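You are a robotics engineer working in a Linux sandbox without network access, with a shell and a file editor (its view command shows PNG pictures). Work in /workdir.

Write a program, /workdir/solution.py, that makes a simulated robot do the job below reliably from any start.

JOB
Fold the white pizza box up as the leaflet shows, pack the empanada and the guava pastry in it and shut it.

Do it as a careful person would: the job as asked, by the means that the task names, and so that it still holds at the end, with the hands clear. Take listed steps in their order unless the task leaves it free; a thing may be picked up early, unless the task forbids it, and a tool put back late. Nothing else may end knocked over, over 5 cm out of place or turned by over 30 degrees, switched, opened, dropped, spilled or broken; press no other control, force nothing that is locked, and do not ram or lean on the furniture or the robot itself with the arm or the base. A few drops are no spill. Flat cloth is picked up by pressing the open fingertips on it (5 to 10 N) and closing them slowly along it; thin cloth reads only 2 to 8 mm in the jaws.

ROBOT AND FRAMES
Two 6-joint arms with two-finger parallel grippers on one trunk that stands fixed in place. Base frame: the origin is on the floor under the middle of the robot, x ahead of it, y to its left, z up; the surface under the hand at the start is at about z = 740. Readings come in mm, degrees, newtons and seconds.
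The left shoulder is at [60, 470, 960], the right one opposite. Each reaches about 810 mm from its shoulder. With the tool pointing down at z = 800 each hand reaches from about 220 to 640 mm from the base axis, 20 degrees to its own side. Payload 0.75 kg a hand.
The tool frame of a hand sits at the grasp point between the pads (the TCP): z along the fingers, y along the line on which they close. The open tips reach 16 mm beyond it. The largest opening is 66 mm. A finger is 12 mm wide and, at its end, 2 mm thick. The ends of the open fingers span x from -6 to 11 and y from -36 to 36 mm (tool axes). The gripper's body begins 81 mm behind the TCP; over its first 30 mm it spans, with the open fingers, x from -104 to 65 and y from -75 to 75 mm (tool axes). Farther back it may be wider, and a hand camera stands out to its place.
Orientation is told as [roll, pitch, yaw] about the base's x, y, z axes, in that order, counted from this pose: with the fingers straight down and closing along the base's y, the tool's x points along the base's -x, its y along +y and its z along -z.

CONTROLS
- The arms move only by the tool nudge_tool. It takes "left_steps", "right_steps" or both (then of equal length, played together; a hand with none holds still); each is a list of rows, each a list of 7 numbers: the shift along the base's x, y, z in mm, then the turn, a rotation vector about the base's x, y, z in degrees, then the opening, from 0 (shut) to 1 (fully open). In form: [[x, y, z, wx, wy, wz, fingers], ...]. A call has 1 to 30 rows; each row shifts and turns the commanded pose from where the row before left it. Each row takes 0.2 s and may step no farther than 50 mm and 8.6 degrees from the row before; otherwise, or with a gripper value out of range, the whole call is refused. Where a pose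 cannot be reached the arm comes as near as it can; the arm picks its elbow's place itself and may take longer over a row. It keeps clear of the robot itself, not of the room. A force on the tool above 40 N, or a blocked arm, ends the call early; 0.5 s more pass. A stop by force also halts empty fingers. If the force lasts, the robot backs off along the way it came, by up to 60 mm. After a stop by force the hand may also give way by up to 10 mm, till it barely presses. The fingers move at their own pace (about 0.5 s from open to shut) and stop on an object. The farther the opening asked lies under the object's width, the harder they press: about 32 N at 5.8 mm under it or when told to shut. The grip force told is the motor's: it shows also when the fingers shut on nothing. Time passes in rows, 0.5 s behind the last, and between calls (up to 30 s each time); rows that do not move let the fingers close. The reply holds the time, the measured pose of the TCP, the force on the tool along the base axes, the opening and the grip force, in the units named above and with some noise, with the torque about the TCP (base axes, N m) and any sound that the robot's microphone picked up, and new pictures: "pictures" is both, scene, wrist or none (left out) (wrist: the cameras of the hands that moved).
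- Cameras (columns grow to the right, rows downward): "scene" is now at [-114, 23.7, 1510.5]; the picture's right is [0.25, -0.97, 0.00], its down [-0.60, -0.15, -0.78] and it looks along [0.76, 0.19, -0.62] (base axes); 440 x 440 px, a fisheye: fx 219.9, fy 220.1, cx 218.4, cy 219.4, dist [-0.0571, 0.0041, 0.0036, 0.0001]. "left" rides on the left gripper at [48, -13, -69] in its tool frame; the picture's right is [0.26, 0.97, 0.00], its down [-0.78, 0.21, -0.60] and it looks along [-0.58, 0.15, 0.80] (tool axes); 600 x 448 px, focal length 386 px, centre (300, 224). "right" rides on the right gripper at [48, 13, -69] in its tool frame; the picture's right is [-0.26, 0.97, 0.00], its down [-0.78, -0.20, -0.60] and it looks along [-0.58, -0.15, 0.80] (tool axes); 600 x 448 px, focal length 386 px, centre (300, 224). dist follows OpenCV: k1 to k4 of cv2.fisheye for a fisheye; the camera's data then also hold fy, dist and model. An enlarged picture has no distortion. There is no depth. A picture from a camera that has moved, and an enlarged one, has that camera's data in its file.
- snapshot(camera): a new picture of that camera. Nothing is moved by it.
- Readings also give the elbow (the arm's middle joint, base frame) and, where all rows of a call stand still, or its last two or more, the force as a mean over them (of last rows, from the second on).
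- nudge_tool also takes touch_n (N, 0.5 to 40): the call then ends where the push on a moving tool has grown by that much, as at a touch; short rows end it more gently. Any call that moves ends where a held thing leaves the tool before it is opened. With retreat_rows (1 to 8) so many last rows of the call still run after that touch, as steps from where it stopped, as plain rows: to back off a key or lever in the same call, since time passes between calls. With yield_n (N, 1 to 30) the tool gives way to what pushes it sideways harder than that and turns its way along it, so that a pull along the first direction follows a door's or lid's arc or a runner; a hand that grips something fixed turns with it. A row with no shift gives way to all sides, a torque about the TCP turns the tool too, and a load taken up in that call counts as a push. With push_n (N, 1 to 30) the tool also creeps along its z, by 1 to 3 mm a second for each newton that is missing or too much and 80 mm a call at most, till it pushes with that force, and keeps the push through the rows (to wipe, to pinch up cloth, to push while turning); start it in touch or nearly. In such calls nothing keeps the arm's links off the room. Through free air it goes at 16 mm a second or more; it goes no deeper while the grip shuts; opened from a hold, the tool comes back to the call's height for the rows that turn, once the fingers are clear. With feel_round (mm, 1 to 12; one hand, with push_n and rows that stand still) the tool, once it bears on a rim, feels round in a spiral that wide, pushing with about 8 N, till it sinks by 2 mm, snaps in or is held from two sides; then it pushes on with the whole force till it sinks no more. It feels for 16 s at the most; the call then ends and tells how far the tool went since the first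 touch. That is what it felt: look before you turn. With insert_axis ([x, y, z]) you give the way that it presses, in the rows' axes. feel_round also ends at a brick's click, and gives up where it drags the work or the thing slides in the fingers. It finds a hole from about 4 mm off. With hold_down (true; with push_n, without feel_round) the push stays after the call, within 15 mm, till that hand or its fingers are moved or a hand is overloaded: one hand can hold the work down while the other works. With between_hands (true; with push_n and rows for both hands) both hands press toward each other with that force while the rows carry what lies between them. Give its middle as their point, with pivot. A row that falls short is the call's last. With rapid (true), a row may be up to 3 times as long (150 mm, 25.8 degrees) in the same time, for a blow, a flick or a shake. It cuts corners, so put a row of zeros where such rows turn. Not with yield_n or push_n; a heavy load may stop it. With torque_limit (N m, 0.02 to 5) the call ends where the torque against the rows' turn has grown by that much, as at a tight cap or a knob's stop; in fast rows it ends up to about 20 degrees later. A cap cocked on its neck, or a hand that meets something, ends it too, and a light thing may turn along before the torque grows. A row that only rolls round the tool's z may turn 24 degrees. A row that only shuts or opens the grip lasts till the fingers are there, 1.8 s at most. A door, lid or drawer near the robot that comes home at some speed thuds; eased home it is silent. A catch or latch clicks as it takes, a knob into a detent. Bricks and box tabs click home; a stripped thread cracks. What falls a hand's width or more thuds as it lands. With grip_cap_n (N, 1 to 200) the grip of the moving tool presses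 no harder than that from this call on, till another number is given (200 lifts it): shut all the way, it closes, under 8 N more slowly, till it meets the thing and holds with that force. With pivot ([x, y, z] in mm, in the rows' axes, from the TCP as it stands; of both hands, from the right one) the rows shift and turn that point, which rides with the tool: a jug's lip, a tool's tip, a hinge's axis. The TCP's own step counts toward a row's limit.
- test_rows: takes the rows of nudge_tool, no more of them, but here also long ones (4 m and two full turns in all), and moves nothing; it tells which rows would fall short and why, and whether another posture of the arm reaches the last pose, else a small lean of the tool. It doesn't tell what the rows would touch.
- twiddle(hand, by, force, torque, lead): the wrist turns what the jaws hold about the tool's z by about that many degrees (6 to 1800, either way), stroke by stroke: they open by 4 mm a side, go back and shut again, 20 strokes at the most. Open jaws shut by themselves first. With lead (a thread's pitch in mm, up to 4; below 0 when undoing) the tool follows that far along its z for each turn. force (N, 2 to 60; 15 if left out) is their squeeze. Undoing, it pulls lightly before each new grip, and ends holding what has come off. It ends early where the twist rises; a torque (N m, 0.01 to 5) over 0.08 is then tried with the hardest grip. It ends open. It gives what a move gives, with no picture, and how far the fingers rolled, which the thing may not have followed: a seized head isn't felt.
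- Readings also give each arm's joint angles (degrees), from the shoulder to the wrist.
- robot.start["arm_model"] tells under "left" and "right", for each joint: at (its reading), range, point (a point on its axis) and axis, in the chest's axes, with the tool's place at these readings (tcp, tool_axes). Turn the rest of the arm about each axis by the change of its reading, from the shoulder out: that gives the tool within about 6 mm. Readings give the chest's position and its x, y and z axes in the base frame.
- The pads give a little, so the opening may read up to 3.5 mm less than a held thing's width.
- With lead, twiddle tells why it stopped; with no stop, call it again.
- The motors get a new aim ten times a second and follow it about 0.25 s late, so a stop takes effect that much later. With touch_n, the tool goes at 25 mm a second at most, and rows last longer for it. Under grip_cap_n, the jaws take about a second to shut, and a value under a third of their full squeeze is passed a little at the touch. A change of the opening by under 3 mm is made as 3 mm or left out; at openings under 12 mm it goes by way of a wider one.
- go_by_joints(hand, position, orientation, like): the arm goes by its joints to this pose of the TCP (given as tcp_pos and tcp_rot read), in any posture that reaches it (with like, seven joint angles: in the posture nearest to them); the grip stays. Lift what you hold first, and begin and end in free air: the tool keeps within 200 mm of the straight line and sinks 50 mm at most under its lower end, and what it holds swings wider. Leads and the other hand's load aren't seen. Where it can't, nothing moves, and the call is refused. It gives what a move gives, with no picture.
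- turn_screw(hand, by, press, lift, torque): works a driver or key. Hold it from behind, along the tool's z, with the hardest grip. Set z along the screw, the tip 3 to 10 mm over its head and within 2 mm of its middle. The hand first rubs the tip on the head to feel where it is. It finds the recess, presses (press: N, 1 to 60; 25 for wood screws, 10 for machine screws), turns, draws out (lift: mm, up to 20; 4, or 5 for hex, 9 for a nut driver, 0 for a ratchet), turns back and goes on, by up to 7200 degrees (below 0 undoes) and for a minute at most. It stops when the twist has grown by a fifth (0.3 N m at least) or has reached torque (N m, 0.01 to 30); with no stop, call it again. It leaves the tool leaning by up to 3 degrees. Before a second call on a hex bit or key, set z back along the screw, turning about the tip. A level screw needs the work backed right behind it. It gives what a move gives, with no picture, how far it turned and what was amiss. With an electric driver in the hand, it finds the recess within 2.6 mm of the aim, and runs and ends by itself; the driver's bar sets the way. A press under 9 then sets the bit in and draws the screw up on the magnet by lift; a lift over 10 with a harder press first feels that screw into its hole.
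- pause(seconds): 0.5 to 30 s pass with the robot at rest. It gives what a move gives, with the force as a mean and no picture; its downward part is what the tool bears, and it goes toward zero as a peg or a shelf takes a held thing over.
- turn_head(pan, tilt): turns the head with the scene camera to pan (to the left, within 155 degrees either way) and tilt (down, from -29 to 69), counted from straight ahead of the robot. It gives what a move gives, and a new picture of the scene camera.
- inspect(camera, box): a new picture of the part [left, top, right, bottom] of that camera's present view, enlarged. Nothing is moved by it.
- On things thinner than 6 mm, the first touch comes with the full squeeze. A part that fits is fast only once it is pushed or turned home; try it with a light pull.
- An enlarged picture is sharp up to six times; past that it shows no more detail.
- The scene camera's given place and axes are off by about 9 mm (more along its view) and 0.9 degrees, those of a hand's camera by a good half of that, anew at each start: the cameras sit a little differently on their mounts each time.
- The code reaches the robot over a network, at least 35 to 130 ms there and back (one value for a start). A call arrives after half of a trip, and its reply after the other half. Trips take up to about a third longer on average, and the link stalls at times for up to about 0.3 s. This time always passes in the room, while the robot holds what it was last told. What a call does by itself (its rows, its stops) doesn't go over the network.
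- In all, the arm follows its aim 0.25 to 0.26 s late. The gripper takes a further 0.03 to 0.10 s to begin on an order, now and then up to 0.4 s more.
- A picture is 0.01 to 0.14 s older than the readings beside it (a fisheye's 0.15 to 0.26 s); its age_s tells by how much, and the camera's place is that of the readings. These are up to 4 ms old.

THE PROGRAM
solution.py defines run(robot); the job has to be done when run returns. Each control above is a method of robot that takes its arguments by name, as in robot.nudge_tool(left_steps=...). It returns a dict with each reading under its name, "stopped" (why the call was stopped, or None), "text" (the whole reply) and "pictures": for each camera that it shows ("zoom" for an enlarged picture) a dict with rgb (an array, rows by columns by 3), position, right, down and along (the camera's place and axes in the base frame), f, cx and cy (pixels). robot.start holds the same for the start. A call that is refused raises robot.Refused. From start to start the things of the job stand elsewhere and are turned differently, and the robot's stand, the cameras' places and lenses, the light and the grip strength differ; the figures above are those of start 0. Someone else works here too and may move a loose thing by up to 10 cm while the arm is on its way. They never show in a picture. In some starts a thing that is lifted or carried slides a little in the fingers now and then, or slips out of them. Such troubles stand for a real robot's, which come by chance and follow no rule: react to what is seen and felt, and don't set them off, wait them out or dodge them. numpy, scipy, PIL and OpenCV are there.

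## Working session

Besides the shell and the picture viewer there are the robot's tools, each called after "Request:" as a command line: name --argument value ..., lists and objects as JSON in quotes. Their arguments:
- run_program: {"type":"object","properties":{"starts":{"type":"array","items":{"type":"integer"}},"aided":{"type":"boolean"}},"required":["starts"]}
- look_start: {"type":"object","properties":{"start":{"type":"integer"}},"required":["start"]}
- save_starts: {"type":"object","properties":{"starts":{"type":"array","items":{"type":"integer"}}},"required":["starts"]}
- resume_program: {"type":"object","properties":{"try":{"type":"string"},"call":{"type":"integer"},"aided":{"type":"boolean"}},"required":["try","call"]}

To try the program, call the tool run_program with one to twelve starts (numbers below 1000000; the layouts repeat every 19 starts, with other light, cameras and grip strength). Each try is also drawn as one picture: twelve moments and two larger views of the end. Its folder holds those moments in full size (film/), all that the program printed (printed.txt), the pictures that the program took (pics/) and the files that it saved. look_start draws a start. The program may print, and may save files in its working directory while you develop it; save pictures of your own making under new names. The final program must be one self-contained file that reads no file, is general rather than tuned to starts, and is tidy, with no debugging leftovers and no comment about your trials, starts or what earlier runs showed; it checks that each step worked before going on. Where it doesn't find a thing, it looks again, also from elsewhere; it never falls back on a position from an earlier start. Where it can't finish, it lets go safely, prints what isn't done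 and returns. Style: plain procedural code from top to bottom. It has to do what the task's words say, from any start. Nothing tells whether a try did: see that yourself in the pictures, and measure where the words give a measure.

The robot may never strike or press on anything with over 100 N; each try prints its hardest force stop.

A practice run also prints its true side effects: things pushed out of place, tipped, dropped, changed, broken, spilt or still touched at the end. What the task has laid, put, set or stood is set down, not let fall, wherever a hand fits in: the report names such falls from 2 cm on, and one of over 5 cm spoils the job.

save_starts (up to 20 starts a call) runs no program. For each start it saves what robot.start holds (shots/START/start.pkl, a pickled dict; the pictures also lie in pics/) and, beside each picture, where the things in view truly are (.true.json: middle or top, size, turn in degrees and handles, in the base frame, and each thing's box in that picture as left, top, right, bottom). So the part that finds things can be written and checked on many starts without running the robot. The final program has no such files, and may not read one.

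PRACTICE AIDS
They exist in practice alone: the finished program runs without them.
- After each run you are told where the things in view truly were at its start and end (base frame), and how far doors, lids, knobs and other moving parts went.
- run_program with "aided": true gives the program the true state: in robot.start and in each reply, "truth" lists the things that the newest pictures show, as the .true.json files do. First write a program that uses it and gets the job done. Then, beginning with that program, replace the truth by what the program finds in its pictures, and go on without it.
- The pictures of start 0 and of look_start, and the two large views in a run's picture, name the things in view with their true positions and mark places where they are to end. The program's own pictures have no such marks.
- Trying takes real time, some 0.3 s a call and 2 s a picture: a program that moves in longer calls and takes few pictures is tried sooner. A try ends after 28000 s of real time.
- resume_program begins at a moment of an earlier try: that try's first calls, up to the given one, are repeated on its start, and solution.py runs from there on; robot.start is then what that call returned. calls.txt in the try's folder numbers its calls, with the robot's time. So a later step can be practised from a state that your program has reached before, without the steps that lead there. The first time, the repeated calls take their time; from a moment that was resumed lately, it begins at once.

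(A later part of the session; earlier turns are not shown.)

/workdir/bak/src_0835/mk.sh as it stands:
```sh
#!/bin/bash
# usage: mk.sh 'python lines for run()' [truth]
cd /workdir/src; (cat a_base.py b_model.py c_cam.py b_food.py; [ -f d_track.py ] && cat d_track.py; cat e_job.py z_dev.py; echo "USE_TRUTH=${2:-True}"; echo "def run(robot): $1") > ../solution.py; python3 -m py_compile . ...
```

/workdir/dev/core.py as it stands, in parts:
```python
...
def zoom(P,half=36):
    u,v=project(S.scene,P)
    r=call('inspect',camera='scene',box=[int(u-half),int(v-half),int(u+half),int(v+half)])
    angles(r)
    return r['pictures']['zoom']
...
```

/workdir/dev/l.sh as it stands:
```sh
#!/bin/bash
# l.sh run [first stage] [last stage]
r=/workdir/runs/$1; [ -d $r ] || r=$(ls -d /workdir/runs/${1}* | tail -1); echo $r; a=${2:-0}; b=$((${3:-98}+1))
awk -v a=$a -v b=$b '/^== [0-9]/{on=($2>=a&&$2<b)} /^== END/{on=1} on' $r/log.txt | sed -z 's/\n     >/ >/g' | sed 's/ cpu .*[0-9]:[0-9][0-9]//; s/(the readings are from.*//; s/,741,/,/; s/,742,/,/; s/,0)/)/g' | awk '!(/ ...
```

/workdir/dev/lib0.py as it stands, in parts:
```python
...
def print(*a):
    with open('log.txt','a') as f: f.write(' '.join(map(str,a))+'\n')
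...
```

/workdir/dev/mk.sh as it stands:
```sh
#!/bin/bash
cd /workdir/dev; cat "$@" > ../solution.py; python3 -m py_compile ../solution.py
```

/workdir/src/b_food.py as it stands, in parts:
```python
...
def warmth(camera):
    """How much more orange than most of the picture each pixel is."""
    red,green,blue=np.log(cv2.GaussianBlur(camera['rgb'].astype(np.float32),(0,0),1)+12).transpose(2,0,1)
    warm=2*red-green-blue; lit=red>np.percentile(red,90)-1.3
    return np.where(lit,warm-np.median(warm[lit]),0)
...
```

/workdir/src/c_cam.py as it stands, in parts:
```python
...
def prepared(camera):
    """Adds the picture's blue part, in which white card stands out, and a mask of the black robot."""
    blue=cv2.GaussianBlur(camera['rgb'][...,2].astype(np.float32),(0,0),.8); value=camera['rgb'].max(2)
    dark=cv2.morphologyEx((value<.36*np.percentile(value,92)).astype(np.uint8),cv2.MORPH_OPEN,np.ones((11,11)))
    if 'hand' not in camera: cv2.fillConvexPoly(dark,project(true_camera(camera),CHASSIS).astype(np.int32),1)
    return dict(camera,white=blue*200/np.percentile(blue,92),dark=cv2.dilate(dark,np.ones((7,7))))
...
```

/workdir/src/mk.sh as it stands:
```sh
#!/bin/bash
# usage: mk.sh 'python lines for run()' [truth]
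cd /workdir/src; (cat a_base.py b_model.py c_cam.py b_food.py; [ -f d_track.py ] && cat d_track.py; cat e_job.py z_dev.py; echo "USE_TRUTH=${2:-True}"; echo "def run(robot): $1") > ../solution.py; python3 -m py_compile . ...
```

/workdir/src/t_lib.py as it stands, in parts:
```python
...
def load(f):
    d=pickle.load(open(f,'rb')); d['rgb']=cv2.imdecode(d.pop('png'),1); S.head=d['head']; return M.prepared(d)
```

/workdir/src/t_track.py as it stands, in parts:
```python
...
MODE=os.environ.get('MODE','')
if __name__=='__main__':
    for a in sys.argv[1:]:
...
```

```bash
cd /workdir; cat src/d_track.py src/b_model.py; ls runs/109_start158/pics | grep png | tr '\n' ' '; echo; sed -n 160,185p runs/109_start158/calls.txt | tr '\n' ';'; echo;  sed -n 160,240p runs/109_start151/calls.txt | awk '{printf "%s:%s:%s ", $1,$2,substr($4,1,3)}'
```

```text
'## Following the box through its folds'
PLACE=('x','y','yaw')
'# The folds that are looked for together; the first five groups are locked once the front wall is rolled in.'
FOLD_GROUPS=[['front','ridge']]+[[(part,side)] for part in('wall','front ear','back ear') for side in(NEAR,FAR)]+[['back','lid'],[('wing',NEAR)],[('wing',FAR)],['flap']]
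'# The contrast at which an edge counts half, and the scores from which a fit is beyond doubt or will do.'
FAINT_EDGE=.055
SURE_FIT,FAIR_FIT=.13,.1
def panel_edges(name):
    """Points on a panel's edges, their directions, and their weights: a cut edge shows better than a crease."""
    corners=np.array(PANELS[name][3],float); rows=[]
    for a,b in zip(corners,np.roll(corners,-1,0)):
        length=np.linalg.norm(b-a)
        for point in np.linspace(a,b,2*round(length/8)+1)[1::2]:
            cut=cv2.pointPolygonTest(np.float32(OUTLINE),point,True)<2
            rows.append([*point,CARD/2,*(b-a)/length,0,1 if cut else .25])
    rows=np.transpose(rows)
    return rows[:3],rows[3:6],rows[6]
EDGES={name:panel_edges(name) for name in PANELS}
def edge_maps(picture):
    """For twelve directions: how well each pixel speaks for an edge that runs that way, from blunt to sharp."""
    shade=np.log(picture['rgb'][...,2].astype(np.float32)+20); rows,columns=np.mgrid[-8:9,-8:9]; energy=[]
    for c,s in np.transpose(cos_sin(np.arange(0,180,15))):
        across,along=rows*c-columns*s,rows*s+columns*c; bell=np.exp(-across**2/2-(along/3)**2/2)
        filters=across*bell,(across**2-np.average(across**2,weights=bell))*bell
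        energy.append(np.hypot(*(cv2.filter2D(shade,-1,f*2/abs(f).sum()) for f in filters)))
    energy=np.array(energy); peak=cv2.dilate(energy.max(0),np.ones((3,3)))
    sharp=energy**2/(energy**2+FAINT_EDGE**2)*(energy/(peak+1e-6))**3
    clear=np.pad(cv2.dilate(picture['dark'],np.ones((3,3)))[4:-4,4:-4]==0,4)
    def blunted(size): return np.array([cv2.GaussianBlur(cv2.dilate(layer,np.ones((size,size))),(0,0),size/3.5) for layer in sharp])
    return (blunted(7)-.5)*clear,(blunted(3)-.48)*clear,(sharp-.3)*clear
def joined(parts):
    """Joins the columns that belong to several panels, of which some come in many states."""
    states=np.broadcast_shapes(*(part.shape[:-2] for part in parts))
    return np.concatenate([np.broadcast_to(part,states+part.shape[-2:]) for part in parts],-1)
def edge_points(state,names):
    """The points on the edges of these panels and their directions, in the base frame, as columns."""
    poses={name:panel_pose(name,state) for name in names}
    return joined([R@EDGES[name][0]+shift for name,(R,shift) in poses.items()]),joined([R@EDGES[name][1] for name,(R,_) in poses.items()])
def edge_weights(camera,state,names):
    """What each of those points counts: nothing if a panel hides it, and little if its own is seen edge-on."""
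    points,_=edge_points(state,names); seen=points[...,2:,:]>TABLE-3; weights={}
    for name,(*_,corners) in PANELS.items():
        R,shift=panel_pose(name,state); back=np.swapaxes(R,-1,-2)
        start,eye=(back@(p-shift)-np.c_[[0,0,CARD/2]] for p in(points,camera['position'][:,None]))
        height,above=start[...,2:,:],eye[...,2:,:]; hit=start+(eye-start)*height/(height-above)
        normals=(np.roll(corners,-1,0)-corners)@[[0,1],[-1,0]]
        sides=normals@hit[...,:2,:]>(normals*corners).sum(1)[:,None]
        seen=seen&((height*np.sign(above)>-2)|(np.ptp(1*sides,axis=-2,keepdims=True)>0))
        weights[name]=EDGES[name][2]*np.minimum(1,.35+abs(above)/300)
    return (joined([weights[name] for name in names])*seen)[...,0,:]
def edge_pixels(camera,state,names):
    """Where a camera sees those points, and the way that their edges run there."""
    points,along=(np.swapaxes(x,-1,-2) for x in edge_points(state,names)); pixels=project(camera,points)
    return pixels,project(camera,points+along)-pixels
def votes_at(maps,pixels,ways):
    """What the edge maps say at some pixels for edges that run these ways."""
    column,row=np.moveaxis(np.clip(np.round(pixels).astype(int),0,np.array(maps.shape[:0:-1])-1),-1,0)
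    return maps[np.round(bearing(ways[...,0],ways[...,1])/15).astype(int)%12,row,column]
def support(camera,maps,state,trials,guess):
    """How well the edges that move with some trial values show at each, less a little for straying from a guess."""
    names=[name for name in PANELS if 'x' in trials or hangs_on(name,trials)]
    pixels,ways=edge_pixels(camera,state|trials,names); votes=votes_at(maps,pixels,ways)
    weights=edge_weights(camera,state if 'x' in trials else state|trials,names)*(votes!=0)*np.minimum(1,np.linalg.norm(ways,axis=-1)*1000/camera['f'])
    stray=sum(np.log1p(((values-guess[key])/(3 if key=='yaw' else 10))**2) for key,values in trials.items())
    return (votes*weights).sum(-1)-.7*stray,weights.sum(-1)
def search(camera,maps,state,guess,choices):
    """Sets some values of a state to those of all their choices that fit best."""
    trials=dict(zip(choices,(grid.ravel() for grid in np.meshgrid(*choices.values()))))
    best=support(camera,maps,state,trials,guess)[0].argmax()
    state.update({key:values[best] for key,values in trials.items()})
def polish(camera,maps,state,guess,spreads):
    """Moves all values of a state at once so that each edge comes to lie on the nearest one in the picture."""
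    nudges=.1*np.eye(len(spreads)+1); steps=np.arange(-6,6.1,.5); stiffness=np.array(list(spreads.values()))**-2.
    for width in(3,3,2,2,1.5,1.5,1):
        pixels,ways=edge_pixels(camera,state|{key:state[key]+nudge for key,nudge in zip(spreads,nudges)},PANELS)
        across=ways[-1]@[[0,1],[-1,0]]/np.linalg.norm(ways[-1],axis=1)[:,None]
        slopes=((pixels[:-1]-pixels[-1])*across).sum(-1)/.1
        pulls=np.maximum(0,votes_at(maps,pixels[-1,:,None]+across[:,None]*steps[:,None],ways[-1,:,None]))*np.exp(-.5*(steps/width)**2)
        misses=pulls**3@steps/((pulls**3).sum(1)+1e-9); weighted=slopes*edge_weights(camera,state,PANELS)*pulls.max(1)
        change=np.linalg.solve(weighted@slopes.T+np.diag(stiffness),weighted@misses+stiffness*[guess[key]-state[key] for key in spreads])
        state.update({key:state[key]+step for key,step in zip(spreads,change)})
def track(picture,guess,open_folds):
    """The state of the box in a picture, near a guess but for the open folds, and how well its edges show."""
    camera=true_camera(picture); coarse,blunt,sharp=edge_maps(picture); fits=[]
    groups=FOLD_GROUPS[5*S.rolled:]
    spreads={key:12 if key in open_folds else 3 for group in groups for key in group}|dict.fromkeys(PLACE,50)
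    def near(state,step,count): return {key:state[key]+np.arange(-count,count+1)*step/(3.5 if key=='yaw' else 1) for key in PLACE}
    for moved in(False,True):
        state=dict(guess)
        if moved:
            search(camera,coarse,state,guess,near(state,6,6)); search(camera,blunt,state,guess,near(state,2,3))
        for group in groups:
            choices={key:np.r_[guess[key],-33*('ear' in key[0]):105:3*len(group)] for key in group if key in open_folds}
            if choices: search(camera,blunt,state,guess,choices)
        polish(camera,sharp,state,guess,spreads)
        fits.append((*support(camera,sharp,state,{key:state[key] for key in spreads},guess),state))
    score,count,state=max(fits,key=lambda fit:fit[0])
    return state,score/max(count,80)
def box_picture(margin,*states):
    """A picture of the head camera that takes in the box in some states."""
    points=np.hstack([edge_points(state,PANELS)[0] for state in states]+[around(S.box,(-110,110),(-150,150)).T]).T
    return head_picture(np.vstack([points+[x,y,0] for x in(-margin,margin) for y in(-margin,margin)]))
def look(expected={}):
    """Notes where the box is and how it is folded; a step may have left the expected folds at any angle."""
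    if not S.calibrated: return find_blank()
    before=S.fold|dict(zip(PLACE,S.box)); guess=before|expected
    state,score=track(box_picture(25,before,guess),guess,expected)
    for view in[S.home]+VIEWS[1:]:
        if score>=(SURE_FIT if view==S.home else FAIR_FIT): break
        turn_head(view); picture=box_picture(120,guess)
        starts=[guess|dict(zip(PLACE,S.box+(x,y,yaw))) for x in(-72,0,72) for y in(-72,0,72) for yaw in(-20,0,20)]
        found,_=max((track(picture,start,S.fold) for start in starts),key=lambda fit:fit[1])
        turn_head(S.home)
        state,score=max((state,score),track(box_picture(25,found),found,S.fold),key=lambda fit:fit[1])
    note('   score',score)
    if score<FAIR_FIT: raise Hitch('the box is not to be seen')
    set_box([state.pop(key) for key in PLACE]); S.fold=state

'## The blank and how it folds'
def mirrored(half): return half+[(-u,v) for u,v in half[::-1]]
OUTLINE=mirrored([(61,334.5),(72.5,296),(77.5,295.5),(77.5,288),(116.5,273),(116.5,183),(110,170),(101,156.5),(91,146),(85,141.5),(77.5,140),(77.5,134),(81,134),(81,84),(84.5,84),(84.5,138),(117,138),(127.3,118),(127.3,83.5),(129,83.5),(129,-83),(127.3,-83),(127,-123),(116.5,-142),(84.5,-142),(84.5,-83),(82,-83),(82,-134.5),(78.5,-134.5),(75.5,-186),(61.5,-186),(60,-189),(29,-189),(27.5,-186)])
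SLOTS=[[(26.5,-77),(26.5,-81.5),(63,-81.5),(63,-77)],[(-63,-77),(-63,-81.5),(-26.5,-81.5),(-26.5,-77)]]
'# For each panel: what it hangs on, a point of that crease, the way from the crease to its edge, and its corners.'
PANELS={'floor':(None,None,None,mirrored([(81.5,86.3),(81.5,-86.3)])),
 'front':('floor',(0,-86.3),(0,-1),mirrored([(82,-86.3),(82,-134.5)])),
 'ridge':('front',(0,-134.5),(0,-1),mirrored([(78.5,-134.5),(78.5,-141)])),
 'inner':('ridge',(0,-141),(0,-1),mirrored([(78.5,-141),(75.5,-186)])),
 'back':('floor',(0,86.3),(0,1),mirrored([(81,86.3),(81,134)])),
 'lid':('back',(0,134),(0,1),mirrored([(77.5,134),(77.5,296)])),
 'flap':('lid',(0,296),(0,1),mirrored([(72.5,296),(61,334.5)]))}
NEAR,FAR=-1,1
for side in(NEAR,FAR):
    for part,parent,crease,out,corners in(('wall','floor',(81.5,0),(1,0),[(81.5,83.5),(129,83.5),(129,-83.5),(81.5,-83.5)]),
      ('back ear',('wall',side),(0,83.5),(0,1),[(84.5,83.5),(84.5,138),(117,138),(127.3,118),(127.3,83.5)]),
      ('front ear',('wall',side),(0,-83.5),(0,-1),[(84.5,-83.5),(84.5,-142),(116.5,-142),(127,-123),(127.3,-83.5)]),
      ('wing','lid',(77.5,0),(1,0),[(77.5,140),(85,141.5),(91,146),(101,156.5),(110,170),(116.5,183),(116.5,273),(77.5,288)])):
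        PANELS[part,side]=(parent,*(np.multiply(points,[side,1]) for points in(crease,out,corners)))
def panel_pose(name,state):
    """The turn and the shift that take a panel from the flat blank to where it is in a state, or in many states.

    A state has the floor's x, y and yaw and the angle of each fold; the ridge's two creases bend alike.
    """
    parent,crease,out,_=PANELS[name]
    if parent is None:
        return turn(np.multiply.outer(state['yaw'],[0,0,1])),np.stack(np.broadcast_arrays(state['x'],state['y'],TABLE),-1)[...,None]
    A,shift=panel_pose(parent,state); pivot=np.c_[[*crease,CARD/2]]
    R=turn(np.multiply.outer(state['ridge' if name=='inner' else name],[out[1],-out[0],0]))
    return A@R,A@(pivot-R@pivot)+shift
def lid_height():
    """How high the flap's edge is over the table."""
    return np.sin(np.radians(np.cumsum([S.fold[name] for name in('back','lid','flap')])))@[47.7,162,38.5]
def hangs_on(name,folds): return name is not None and (name in folds or hangs_on(PANELS[name][0],folds))
000_left.png 000_right.png 000_scene.png 003_scene.png 004_zoom.png 005_zoom.png 013_zoom.png 015_zoom.png 016_left.png 016_right.png 018_left.png 018_right.png 019_left.png 019_right.png 022_zoom.png 023_zoom.png 031_zoom.png 034_zoom.png 051_zoom.png 052_zoom.png 060_zoom.png 063_zoom.png 079_zoom.png 083_zoom.png 091_zoom.png 092_zoom.png 099_zoom.png 103_zoom.png 110_zoom.png 114_zoom.png 122_zoom.png 130_zoom.png 132_zoom.png 135_zoom.png 146_zoom.png 149_zoom.png 163_zoom.png 170_zoom.png 172_zoom.png 199_zoom.png 200_zoom.png 207_zoom.png 209_zoom.png 216_zoom.png 222_zoom.png 230_zoom.png 242_zoom.png 252_zoom.png 253_zoom.png 263_zoom.png 264_zoom.png 265_zoom.png 275_zoom.png 287_zoom.png 288_zoom.png 289_right.png 291_right.png 299_zoom.png 305_zoom.png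 306_zoom.png 307_zoom.png 308_right.png 310_right.png 318_zoom.png 324_zoom.png 325_zoom.png 328_zoom.png 338_zoom.png 339_zoom.png 340_zoom.png 343_zoom.png 350_zoom.png 360_zoom.png 361_zoom.png 
160 346.2 s nudge_tool;161 347.7 s nudge_tool;162 350.3 s nudge_tool;163 351.2 s go_by_joints;164 351.4 s inspect;165 352.2 s inspect;166 357.3 s nudge_tool;167 358.6 s nudge_tool;168 359.6 s nudge_tool;169 360.6 s nudge_tool;170 364.1 s nudge_tool;171 364.3 s inspect;172 369.2 s nudge_tool;173 369.4 s inspect;174 372.7 s nudge_tool;175 375.1 s nudge_tool;176 382.8 s pause;177 384.4 s nudge_tool;178 386.5 s nudge_tool;179 386.6 s inspect;180 389.6 s nudge_tool;181 392.1 s nudge_tool;182 399.7 s pause;183 401.4 s nudge_tool;184 403.5 s nudge_tool;185 403.6 s inspect;
160:336.8:nud 161:338.2:nud 162:341.0:nud 163:341.8:go_ 164:341.9:ins 165:346.2:nud 166:346.9:nud 167:347.0:ins 168:350.4:nud 169:351.4:nud 170:352.4:nud 171:353.6:nud 172:354.8:nud 173:355.7:nud 174:356.5:nud 175:357.8:nud 176:359.1:nud 177:360.4:nud 178:361.8:nud 179:364.6:nud 180:365.4:go_ 181:366.9:nud 182:368.2:nud 183:370.8:nud 184:371.6:go_ 185:371.7:ins 186:375.9:nud 187:376.7:nud 188:376.8:ins 189:380.0:nud 190:381.0:nud 191:382.0:nud 192:383.0:nud 193:384.2:nud 194:385.0:nud 195:386.3:nud 196:387.1:nud 197:387.9:nud 198:389.4:nud 199:390.8:nud 200:392.1:nud 201:395.2:nud 202:396.0:go_ 203:397.4:nud 204:398.8:nud 205:401.4:nud 206:402.2:go_ 207:402.3:ins 208:406.6:nud 209:407.4:nud 210:407.4:ins 211:410.7:nud 212:411.7:nud 213:412.7:nud 214:413.7:nud 215:414.9:nud 216:415.6:nud 217:416.9:nud 218:418.3:nud 219:419.7:nud 220:421.1:nud 221:423.9:nud 222:424.7:go_ 223:426.1:nud 224:427.5:nud 225:430.1:nud 226:430.9:go_ 227:432.3:nud 228:433.6:nud 229:434.8:nud 230:435.6:go_ 231:437.0:nud 232:438.4:nud 233:439.6:nud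 234:440.4:go_ 
```

```bash
cd /workdir; python3 - <<'E'
import cv2,numpy as np,glob
def tile(fs,out,w=420):
    ims=[]
    for f in fs:
        im=cv2.imread(f); im=cv2.resize(im,(w,int(im.shape[0]*w/im.shape[1]))); cv2.putText(im,f.split('start')[1].replace('/pics',''),(4,14),0,.45,(0,0,255),1); ims.append(im)
    h=max(i.shape[0] for i in ims); ims=[np.pad(i,((0,h-i.shape[0]),(0,0),(0,0))) for i in ims]
    while len(ims)%3: ims.append(0*ims[0])
    cv2.imwrite(out,np.vstack([np.hstack(ims[i:i+3]) for i in range(0,len(ims),3)]))
print(sorted(x[-12:] for x in glob.glob('runs/109_start151/pics/*zoom.png'))[-14:])
tile([f'runs/109_start158/pics/{n}_zoom.png' for n in(163,170,172,199,200,209,264,305,361)],'/tmp/a.png')
E
```

```text
['129_zoom.png', '131_zoom.png', '134_zoom.png', '145_zoom.png', '148_zoom.png', '162_zoom.png', '169_zoom.png', '172_zoom.png', '199_zoom.png', '202_zoom.png', '221_zoom.png', '225_zoom.png', '245_zoom.png', '248_zoom.png']
```

View /tmp/a.png

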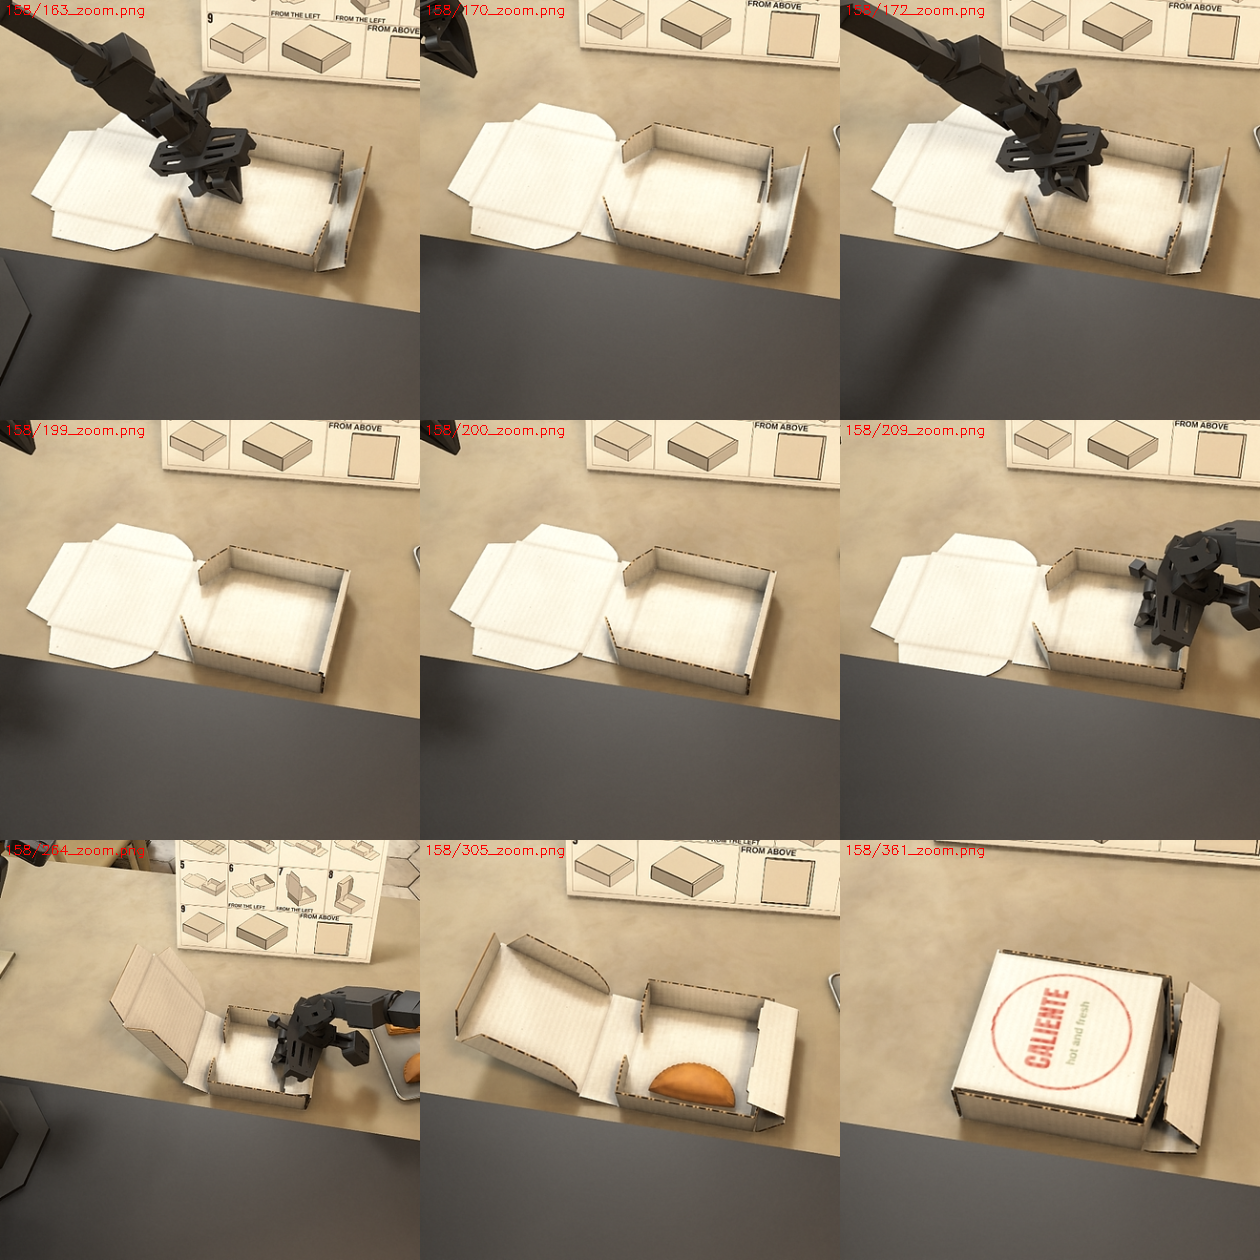

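```bash
cd /workdir; cat > /tmp/tile.py <<'E'
import cv2,numpy as np,glob,sys
def tile(fs,out,w=420,c=3):
    ims=[]
    for f in fs:
        im=cv2.imread(f); im=cv2.resize(im,(w,int(im.shape[0]*w/im.shape[1]))); cv2.putText(im,f.split('start')[1].replace('/pics',''),(4,14),0,.45,(0,0,255),1); ims.append(im)
    h=max(i.shape[0] for i in ims); ims=[np.pad(i,((0,h-i.shape[0]),(0,0),(0,0))) for i in ims]
    while len(ims)%c: ims.append(0*ims[0])
    cv2.imwrite(out,np.vstack([np.hstack(ims[i:i+c]) for i in range(0,len(ims),c)]))
if __name__=='__main__': tile([glob.glob(f'/workdir/runs/{sys.argv[1]}/pics/{n}*.png')[0] for n in sys.argv[2:]],'/tmp/a.png')
E
ls runs/109_start155/pics | grep png | tail -130 | head -50| tr '\n' ' '; echo; ls runs/109_start152/pics | grep png | tail -42 | tr '\n' ' '; echo; sed -n 185,245p runs/109_start152/calls.txt | awk '{printf "%s:%s:%s ", $1,$2,substr($4,1,3)}'; echo; echo; tail -45 runs/109_start157/calls.txt | awk '{printf "%s:%s:%s ", $1,$2,substr($4,1,3)}'; grep -h -i "click" runs/107*/log.txt | sort | uniq -c
```

```text
000_right.png 000_scene.png 003_scene.png 004_zoom.png 005_zoom.png 013_zoom.png 015_zoom.png 016_left.png 016_right.png 017_left.png 017_right.png 019_left.png 019_right.png 022_zoom.png 023_zoom.png 024_zoom.png 025_zoom.png 033_zoom.png 036_zoom.png 053_zoom.png 054_zoom.png 055_zoom.png 056_zoom.png 064_zoom.png 068_zoom.png 085_zoom.png 088_zoom.png 096_zoom.png 097_zoom.png 098_zoom.png 099_zoom.png 106_zoom.png 109_zoom.png 116_zoom.png 118_zoom.png 127_zoom.png 135_zoom.png 137_zoom.png 138_zoom.png 139_zoom.png 141_zoom.png 153_zoom.png 155_zoom.png 169_zoom.png 175_zoom.png 178_zoom.png 203_zoom.png 204_zoom.png 211_zoom.png 218_zoom.png 
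127_zoom.png 129_zoom.png 141_zoom.png 143_zoom.png 157_zoom.png 163_zoom.png 167_zoom.png 191_zoom.png 192_zoom.png 200_zoom.png 203_zoom.png 209_zoom.png 216_zoom.png 224_zoom.png 242_zoom.png 243_zoom.png 244_zoom.png 256_zoom.png 263_zoom.png 265_zoom.png 276_zoom.png 286_zoom.png 287_zoom.png 288_zoom.png 298_zoom.png 310_zoom.png 311_zoom.png 312_right.png 314_right.png 322_zoom.png 328_zoom.png 329_zoom.png 330_zoom.png 331_right.png 333_right.png 340_zoom.png 347_zoom.png 348_zoom.png 351_zoom.png 357_zoom.png 368_zoom.png 369_zoom.png 
185:395.9:nud 186:398.2:nud 187:399.4:nud 188:399.5:ins 189:401.3:nud 190:403.8:nud 191:405.0:nud 192:409.8:nud 193:411.2:nud 194:416.8:pau 195:417.6:nud 196:419.0:nud 197:420.1:nud 198:420.9:nud 199:421.7:nud 200:423.0:nud 201:423.8:nud 202:424.8:nud 203:426.2:nud 204:426.9:nud 205:427.0:ins 206:427.6:ins 207:443.0:ins 208:444.3:nud 209:445.7:nud 210:447.0:nud 211:450.6:nud 212:451.4:go_ 213:452.7:nud 214:454.1:nud 215:457.8:nud 216:458.7:go_ 217:459.5:go_ 218:459.5:ins 219:464.5:nud 220:465.8:nud 221:466.8:nud 222:467.5:nud 223:470.9:nud 224:471.0:ins 225:476.0:nud 226:476.1:ins 227:479.3:nud 228:480.4:nud 229:485.0:nud 230:486.4:nud 231:491.9:pau 232:493.7:nud 233:495.2:nud 234:496.4:nud 235:498.3:nud 236:498.4:ins 237:504.6:nud 238:505.8:nud 239:507.3:nud 240:512.5:nud 241:520.1:pau 242:521.0:nud 243:523.8:nud 244:526.3:nud 245:526.4:ins 

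267:588.7:nud 268:590.7:nud 269:590.8:ins 270:598.0:nud 271:599.8:nud 272:600.8:nud 273:602.0:nud 274:604.0:nud 275:604.1:ins 276:606.3:nud 277:608.3:nud 278:610.7:nud 279:611.9:nud 280:614.0:nud 281:615.4:nud 282:616.8:nud 283:619.4:nud 284:620.3:go_ 285:621.7:nud 286:623.1:nud 287:626.0:nud 288:626.8:go_ 289:626.9:ins 290:627.7:ins 291:627.8:ins 292:632.2:nud 293:634.7:nud 294:634.8:ins 295:640.3:nud 296:642.1:nud 297:643.1:nud 298:644.3:nud 299:646.3:nud 300:646.4:ins 301:648.5:nud 302:650.5:nud 303:653.0:nud 304:654.8:nud 305:656.4:nud 306:662.0:pau 307:663.5:nud 308:666.5:nud 309:670.1:pau 310:670.1:ins 311:670.3:ins      12    text: heard: click, click
```

```bash
cd /workdir; ls runs/109_start155/pics | grep png | awk -F_ '$1>290' | head -30| tr '\n' ' '; python3 /tmp/tile.py 109_start152 224 242 243 244 256 263; cp /tmp/a.png /tmp/b.png; for d in 107_start*; do :; done; W=200 dev/l.sh 107_start139 12 13 | head -60; grep -h "raise_back:1[1-4]" runs/107*/log.txt | cut -c1-100 | head -60
```

```text
297_zoom.png 298_zoom.png 299_right.png 301_right.png 309_zoom.png 315_zoom.png 316_zoom.png 317_zoom.png 318_zoom.png 319_zoom.png 320_right.png 322_right.png 329_zoom.png 335_zoom.png 336_zoom.png 337_zoom.png 338_zoom.png 339_zoom.png 340_zoom.png 341_scene.png 342_zoom.png 343_scene.png 344_zoom.png 345_scene.png 354_zoom.png 355_zoom.png 356_zoom.png 357_zoom.png 358_scene.png 359_zoom.png /workdir/runs/107_start139
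== 12 loosen the lid call 189 t 408.00
190 touch_down:2 l -2,344,19 e -2,2,-1 F 2,-0,4 w66/0
191 touch_down:5 l -1,344,0 e -1,2,-0 F -3,3,13 w66/0
192 loosen_lid:7 l -1,335,1 e 0,0,0 F -2,2,0 w40/1
HITCH loosen the lid loosen_lid:7 stopped in row 2 (right hand): the force on the tool passed its limit at 40 N 
198 let_go:8 r -2,-39,57 e 0,-2,-3 F 6,10,-5 w0/0 > box=(327,85,0)
RETRY loosen the lid
   seen [333.2  83.6   0.8] FW=90 WT=90 LS=90 LBE=89 LFE=90 RS=90 RBE=91 RFE=90
   look dev_run:10 err [ 0.8  0.6 -0. ]
202 pin:4 r -1,-15,4 e -1,-1,1 F 1,-0,24 w0/0 > box=(328,87,0)
203 pin:5 r -1,-15,4 e -1,-1,1 F -0,-2,24 w0/0
   look look_again:2 err [0.7 0.2 0.1]
205 touch_down:2 l -1,341,21 e -1,-1,1 F 2,-0,5 w66/0
206 touch_down:5 l -1,342,0 e -1,0,-0 F -2,-1,11 w66/0
207 loosen_lid:7 l 0,334,1 e 0,0,0 F -1,5,-3 w38/3 > box=(328,85,0)
HITCH loosen the lid loosen_lid:7 stopped in row 2 (right hand): the force on the tool passed its limit at 40 N 
RETRY loosen the lid
   seen [334.3  82.7   0.8] FW=90 WT=90 LS=90 LBE=88 LFE=90 RS=90 RBE=91 RFE=90
   look dev_run:10 err [ 0.8  0.4 -0. ]
217 pin:4 r 0,-15,4 e 0,-1,1 F -5,-8,24 w0/0
218 pin:5 r 0,-15,4 e 0,-1,1 F 1,0,22 w0/0
   look look_again:2 err [ 0.3 -0.6  0. ]
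220 touch_down:2 l -0,342,22 e -0,0,2 F 3,0,4 w66/0
221 touch_down:5 l -0,342,1 e -0,0,0 F -0,-1,13 w66/0
222 loosen_lid:7 l 1,333,1 e 1,6,-1 F 2,11,-1 w36/5 > box=(329,83,0)
223 loosen_lid:9 l 1,275,142 e 1,1,4 F -1,4,-1 w35/1 > LID=43 FLAP=6
224 loosen_lid:10 l -1,351,26 e -1,-1,1 F -7,-2,4 w35/0 > LID=14 FLAP=1
225 loosen_lid:11 l -0,352,109 e -0,0,-1 F -1,-0,-7 w66/0
   seen [335.3  80.9   0.7] FW=90 WT=90 LID=12 LS=90 LBE=87 LFE=90 RS=90 RBE=90 RFE=90
   look loosen_lid:11 err [ 0.1 -0.6  0.1]
== 13 raise the back wall call 226 t 468.80
227 raise_back:6 l -3,351,35 e -3,-1,1 F -1,1,4 w66/0
228 raise_back:7 l -2,280,103 e -2,-0,-0 F 7,1,-7 w66/0 > BW=3 LID=22
229 raise_back:10 l -1,273,113 e -1,1,-0 F 7,2,1 w2/30 > BW=6 LID=31
230 raise_back:11 l -2,58,181 e -2,1,-2 F -6,10,-2 w2/29 > BW=26 LID=87
231 raise_back:12 l -2,3,198 e -2,2,-5 F -10,19,-6 w2/29 > LBE=89 BW=82 LID=37
233 raise_back:14 l -1,126,212 e -1,-0,-2 F 10,-8,-0 w2/29 > LBE=86 BW=51 LID=35
234 raise_back:15 l -0,125,215 e -0,-1,2 F 1,-1,-5 w66/0 > BW=42 LID=37
   seen [336.   80.7   0.4] FW=90 WT=90 BW=41 LID=37 LS=90 LBE=87 LFE=90 RS=90 RBE=91 RFE=90
   look raise_back:17 err [ 0.4 -1.3 -0.1]
== END call 320 t 690.10 07:56:06
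205 raise_back:11 l -2,59,179 e -2,1,-4 F -8,13,-3 w2/24
206 raise_back:12 l -2,4,197 e -2,3,-6 F -11,20,-7 w2/24
208 raise_back:14 l -2,124,211 e -2,-2,-2 F 10,-8,0 w2/24
192 raise_back:11 l -2,59,180 e -2,2,-3 F -7,12,-2 w2/33
193 raise_back:12 l -3,4,197 e -3,3,-6 F -11,19,-6 w2/32
195 raise_back:14 l -2,126,210 e -2,-0,-4 F 9,-8,0 w2/33
212 raise_back:11 l -2,61,178 e -2,3,-5 F -6,10,-3 w2/23
213 raise_back:12 l -2,4,195 e -2,3,-8 F -9,17,-5 w2/23
215 raise_back:14 l -1,127,209 e -1,1,-4 F 10,-8,0 w2/23
210 raise_back:11 l 0,59,181 e 0,1,-2 F -7,11,-3 w2/34
211 raise_back:12 l 0,5,197 e 0,4,-6 F -8,20,-6 w2/33
213 raise_back:14 l 1,125,213 e 1,-1,-1 F 9,-9,-1 w2/32
230 raise_back:11 l -2,58,181 e -2,1,-2 F -6,10,-2 w2/29
231 raise_back:12 l -2,3,198 e -2,2,-5 F -10,19,-6 w2/29
233 raise_back:14 l -1,126,212 e -1,-0,-2 F 10,-8,-0 w2/29
207 raise_back:11 l -3,58,179 e -3,1,-4 F -7,12,-2 w2/33
208 raise_back:12 l -4,3,195 e -4,2,-8 F -12,17,-6 w2/33
210 raise_back:14 l -2,126,210 e -2,-0,-4 F 8,-8,-0 w2/33
212 raise_back:11 l -2,60,179 e -2,2,-5 F -9,12,-3 w2/31
213 raise_back:12 l -3,5,196 e -3,4,-7 F -10,20,-6 w2/31
215 raise_back:14 l -1,127,210 e -1,1,-4 F 9,-10,0 w2/31
200 raise_back:11 l -2,59,176 e -2,1,-7 F -8,12,-4 w2/31
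201 raise_back:12 l -3,2,195 e -3,1,-8 F -13,21,-7 w2/31
203 raise_back:14 l 0,127,211 e 0,1,-3 F 11,-7,0 w2/31
198 raise_back:11 l -1,61,178 e -1,4,-5 F -6,12,-3 w2/33
199 raise_back:12 l -1,5,196 e -1,4,-7 F -9,18,-5 w2/33
201 raise_back:14 l -1,125,210 e -1,-1,-3 F 9,-8,1 w2/33
198 raise_back:11 l 0,61,180 e 0,3,-3 F -6,11,-2 w2/26
199 raise_back:12 l -0,5,197 e -0,4,-6 F -9,18,-6 w2/26
201 raise_back:14 l 0,127,212 e 0,1,-2 F 10,-8,-2 w2/26
245 raise_back:11 l -2,58,180 e -2,1,-3 F -8,13,-3 w2/33
246 raise_back:12 l -3,3,197 e -3,2,-6 F -11,19,-7 w2/32
248 raise_back:14 l 0,125,213 e 0,-1,-0 F 8,-8,-1 w2/33
198 raise_back:11 l -1,60,179 e -1,2,-5 F -7,13,-3 w2/32
199 raise_back:12 l -0,5,196 e -0,4,-7 F -8,18,-6 w2/33
201 raise_back:14 l -1,126,211 e -1,-0,-3 F 9,-8,1 w2/33
```

View /tmp/b.png

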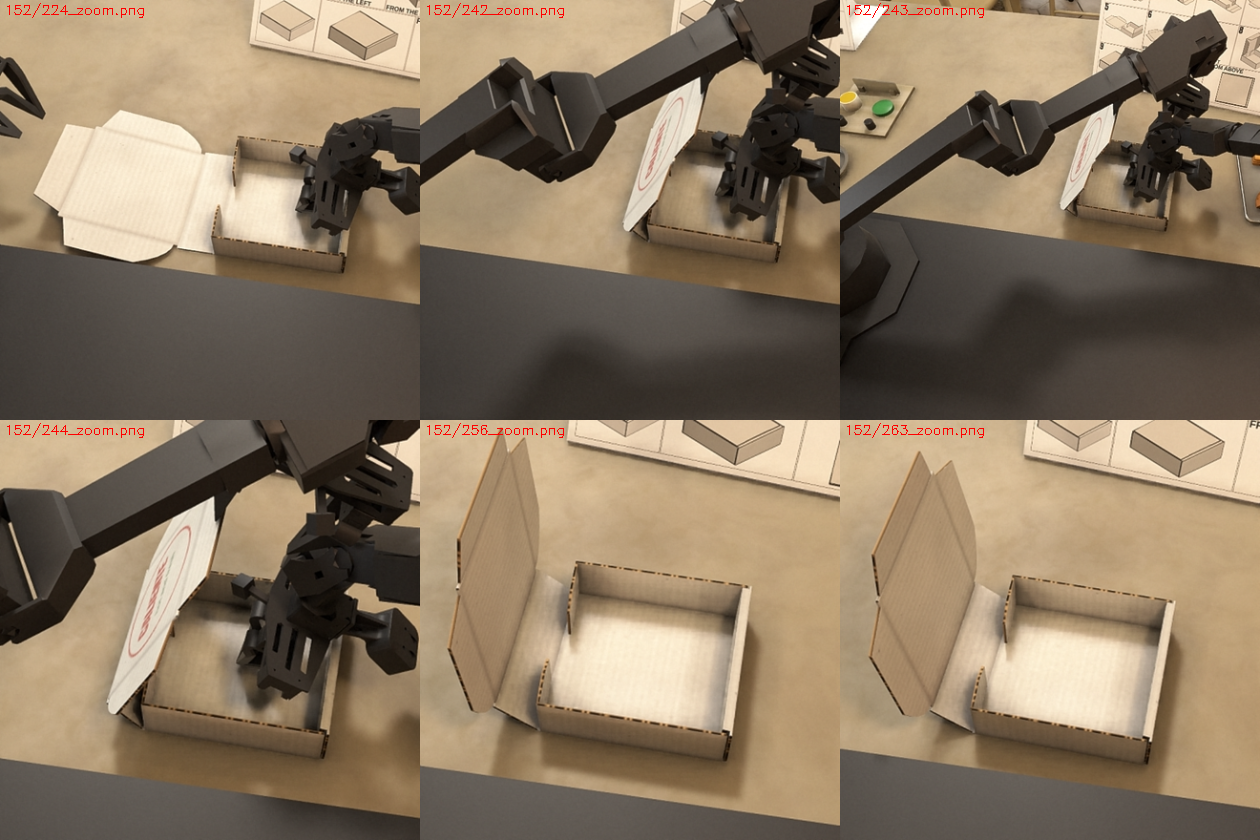

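```bash
cd /workdir; python3 /tmp/tile.py 109_start155 316 335 336 337 338 339; cat runs/109_start155/pics/336_zoom.json; cat src/t_food.py src/t_lib.py; grep -n "def head_picture" -A22 src/c_cam.py; grep -n "def masks\|def true_camera\|def with_masks" -A12 src/c_cam.py
```

```text
{"position": [-128.6, 13.9, 1485.3], "right": [0.1747, -0.9846, 0.0], "down": [-0.8056, -0.1429, -0.575], "along": [0.5661, 0.1004, -0.8182], "f": 1307.0, "cx": 166.0, "cy": 178.7, "age_s": 0.239}import sys,json,glob
sys.path.insert(0,'/workdir/dev')
from viz import load,project,montage
exec(open('a_base.py').read()); exec(open('b_food.py').read())
np.set_printoptions(precision=1,suppress=True)
ims=[]
for s in (2,12,13,16,14,17):
    c=load(f'../shots/{s}/pics/000_right.png'); w=warmth(c); T={t['name'].split()[-1]:t for t in json.load(open(f'../shots/{s}/pics/000_right.true.json'))['things']}
    n,L=cv2.connectedComponents(cv2.morphologyEx((w>.25).astype(np.uint8),cv2.MORPH_OPEN,np.ones((3,3))))
    ext={}
    for k in FOOD:
        b=T[k]['box']; l=L[(b[1]+b[3])//2,(b[0]+b[2])//2]; ext[k]=(np.argwhere(L==l)[:,::-1]@AROUND).max(0)+.5
    def cam(x): R=turn(x[3:]); return dict(c,position=c['position']+x[:3],right=R@c['right'],down=R@c['down'],along=R@c['along'])
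    P={k:placed([*T[k]['centre'][:2],T[k]['yaw']],FOOD[k]+[0,0,4]) for k in FOOD}
    f=least_squares(lambda x:np.r_[np.concatenate([(project(cam(x),P[k])@AROUND).max(0)-ext[k] for k in FOOD]),x[:3]/8,x[3:]/3],np.zeros(6))
    print(s,f.x,abs(f.fun).mean(),T['pastry']['size'],T['empanada']['size'])
    im=cv2.resize(c['rgb'],None,fx=3,fy=3,interpolation=cv2.INTER_CUBIC)
    U=[]
    for k in FOOD:
        uv=project(cam(f.x),P[k])*3+1; U+=list(uv); cv2.polylines(im,[cv2.convexHull(uv.astype(np.int32))],True,(0,255,0),1)
    lo=np.maximum(np.min(U,0).astype(int)-20,0); hi=np.max(U,0).astype(int)+20
    ims.append(im[lo[1]:hi[1],lo[0]:hi[0]])
montage(ims,'../pics/m.png',3,500)
import sys,numpy as np,importlib.util,pickle,glob,cv2,os,time
spec=importlib.util.spec_from_file_location('sol','/workdir/solution.py'); M=importlib.util.module_from_spec(spec); spec.loader.exec_module(M)
S=M.S; M.note=lambda *a:None
def load(f):
    d=pickle.load(open(f,'rb')); d['rgb']=cv2.imdecode(d.pop('png'),1); S.head=d['head']; return M.prepared(d)
33:def head_picture(points):
34-    """An enlarged picture of the head camera that takes in these points."""
35-    pixels=project(corrected(S.scene,S.head),points); middle=(pixels.min(0)+pixels.max(0))/2
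36-    half=np.maximum(np.ptp(pixels,axis=0)/2,36)
37-    frame=np.clip(np.r_[middle-half,middle+half],0,439).astype(int).tolist()
38-    return prepared(call('inspect',camera='scene',box=frame)['pictures']['zoom'])
39-def hand_picture(hand,reply):
40-    """A hand camera's picture, with the camera given in the tool's frame, and the joint angles."""
41-    pose=read_pose(reply,hand)
42-    return prepared(dict(carried(reply['pictures'][hand],pose,(NONE,np.eye(3))),hand=hand,q=inverse(hand,*pose)))
43-def true_camera(picture,offset=None,mount=None):
44-    """Where the camera truly was; without an offset and a mount, by the calibration."""
45-    if 'hand' not in picture: return corrected(picture,S.head if mount is None else mount)
46-    hand=picture['hand']
47-    if mount is None: offset,mount=S.arm[hand].offset,S.arm[hand].mount
48-    return carried(corrected(picture,mount),(NONE,np.eye(3)),forward(hand,picture['q']+offset))
49-def around(place,u,v):
50-    """The corners of a patch of the table round a place, from u[0] to u[1] and from v[0] to v[1]."""
51-    return placed(place,[(a,b,0) for a in u for b in v])
52-'## Finding the flat blank'
53-def rim(corners):
54-    """Points along the edges of a polygon, with the normals that point to the card."""
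55-    points,normals=[],[]
43:def true_camera(picture,offset=None,mount=None):
44-    """Where the camera truly was; without an offset and a mount, by the calibration."""
45-    if 'hand' not in picture: return corrected(picture,S.head if mount is None else mount)
46-    hand=picture['hand']
47-    if mount is None: offset,mount=S.arm[hand].offset,S.arm[hand].mount
48-    return carried(corrected(picture,mount),(NONE,np.eye(3)),forward(hand,picture['q']+offset))
49-def around(place,u,v):
50-    """The corners of a patch of the table round a place, from u[0] to u[1] and from v[0] to v[1]."""
51-    return placed(place,[(a,b,0) for a in u for b in v])
52-'## Finding the flat blank'
53-def rim(corners):
54-    """Points along the edges of a polygon, with the normals that point to the card."""
55-    points,normals=[],[]
```

View /tmp/a.png

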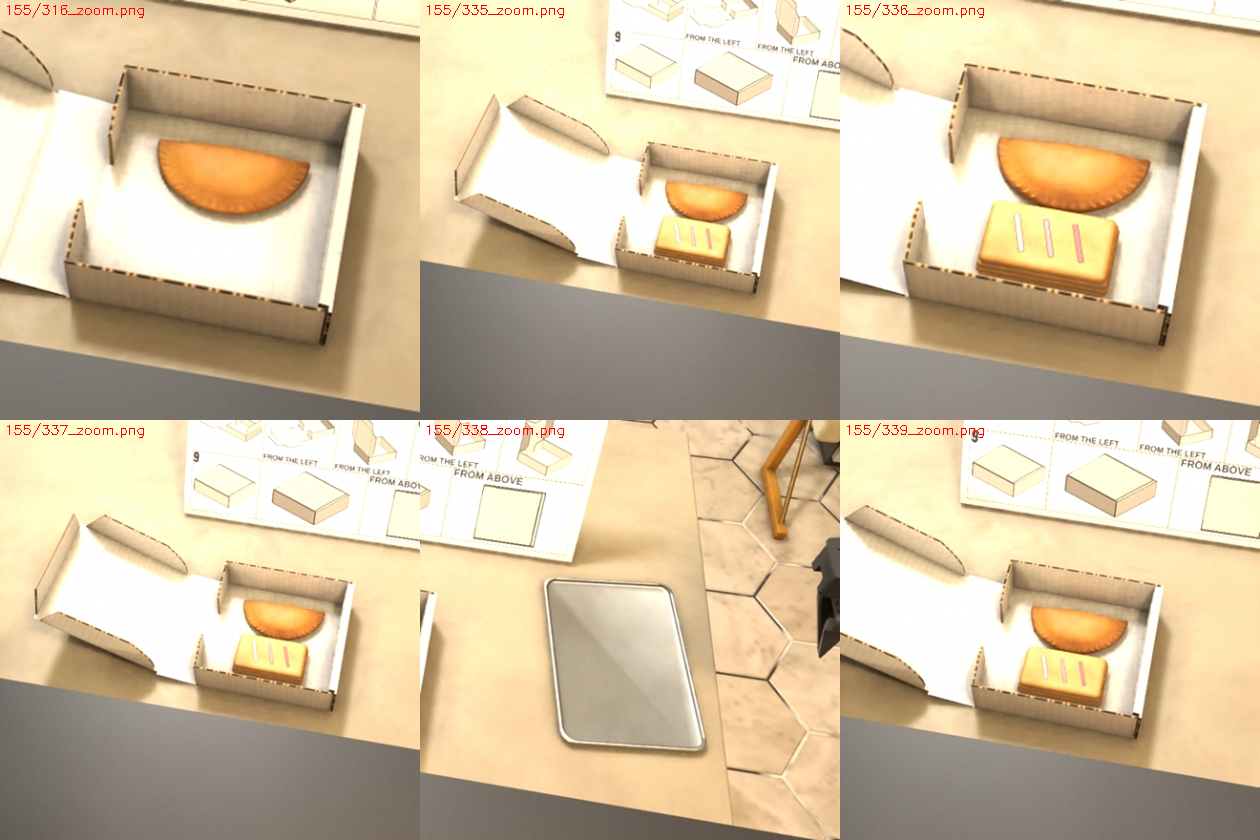

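```bash
cd /workdir/src; ./mk.sh "dev_run(robot,None,19,4)" False; grep -n "def prepared" -A12 c_cam.py; cat > /tmp/w.py <<'E'
import sys; sys.path.insert(0,'/workdir/src')
from t_lib import *
import json
ims=[]
for f in ['109_start155/pics/336_zoom','109_start155/pics/317_zoom','109_start155/pics/320_right','109_start155/pics/322_right']:
    d={k:np.array(v) for k,v in json.load(open('/workdir/runs/'+f+'.json')).items()}; d['rgb']=cv2.imread('/workdir/runs/'+f+'.png')[...,::-1].copy(); d=M.prepared(d)
    w=M.warmth(d); r,g,b=np.log(cv2.GaussianBlur(d['rgb'].astype(np.float32),(0,0),1)+12).transpose(2,0,1); w2=1.5*(r-b); w2-=np.median(w2)
    row=[d['rgb'][...,::-1]]+[cv2.applyColorMap(np.uint8(np.clip(x*200+40,0,255)),cv2.COLORMAP_JET) for x in(w,w2)]
    ims.append(np.hstack([cv2.resize(x,(330,280)) for x in row]))
    if '336' in f: print(d['rgb'].shape,[ (d['rgb'][y,x],round(float(w[y,x]),2)) for x,y in((210,240),(235,180),(100,200),(300,200),(50,330),(200,300),(250,100))])
cv2.imwrite('/tmp/a.png',np.vstack(ims))
E
python3 /tmp/w.py; grep -h "   lies" /workdir/runs/107*/log.txt | awk '{print $2,$3}' | sort -n | head -20 | tr '\n' ';'
```

```text
23:def prepared(camera):
24-    """Adds the picture's blue part, in which white card stands out, and a mask of the black robot."""
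25-    blue=cv2.GaussianBlur(camera['rgb'][...,2].astype(np.float32),(0,0),.8); value=camera['rgb'].max(2)
26-    dark=cv2.morphologyEx((value<.36*np.percentile(value,92)).astype(np.uint8),cv2.MORPH_OPEN,np.ones((11,11)))
27-    if 'hand' not in camera: cv2.fillConvexPoly(dark,project(true_camera(camera),CHASSIS).astype(np.int32),1)
28-    return dict(camera,white=blue*200/np.percentile(blue,92),dark=cv2.dilate(dark,np.ones((7,7))))
29-def turn_head(view):
30-    """Turns the head to a pan and a tilt, unless it is there, and notes where its camera is."""
31-    if view!=S.view:
32-        S.scene=dict(call('turn_head',pan=view[0],tilt=view[1])['pictures']['scene'],rgb=None); S.view=view
33-def head_picture(points):
34-    """An enlarged picture of the head camera that takes in these points."""
35-    pixels=project(corrected(S.scene,S.head),points); middle=(pixels.min(0)+pixels.max(0))/2
0.01 0.06;0.04 0.26;0.85 0.16;0.87 0.16;0.91 0.07;0.91 0.11;0.91 0.30;0.92 0.00;0.92 0.04;0.92 0.05;0.92 0.05;0.92 0.16;0.92 0.16;0.92 0.28;0.93 0.22;0.94 0.00;0.95 0.00;0.95 0.02;0.95 0.04;0.95 0.05;Traceback (most recent call last):
  File "/tmp/w.py", line 6, in <module>
    d={k:np.array(v) for k,v in json.load(open('/workdir/runs/'+f+'.json')).items()}; d['rgb']=cv2.imread('/workdir/runs/'+f+'.png')[...,::-1].copy(); d=M.prepared(d)
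                                                                                                                                                         ~~~~~~~~~~^^^
  File "/workdir/solution.py", line 255, in prepared
    if 'hand' not in camera: cv2.fillConvexPoly(dark,project(true_camera(camera),CHASSIS).astype(np.int32),1)
                                                             ~~~~~~~~~~~^^^^^^^^
  File "/workdir/solution.py", line 273, in true_camera
    if 'hand' not in picture: return corrected(picture,S.head if mount is None else mount)
                                                       ^^^^^^
AttributeError: 'types.SimpleNamespace' object has no attribute 'head'
```

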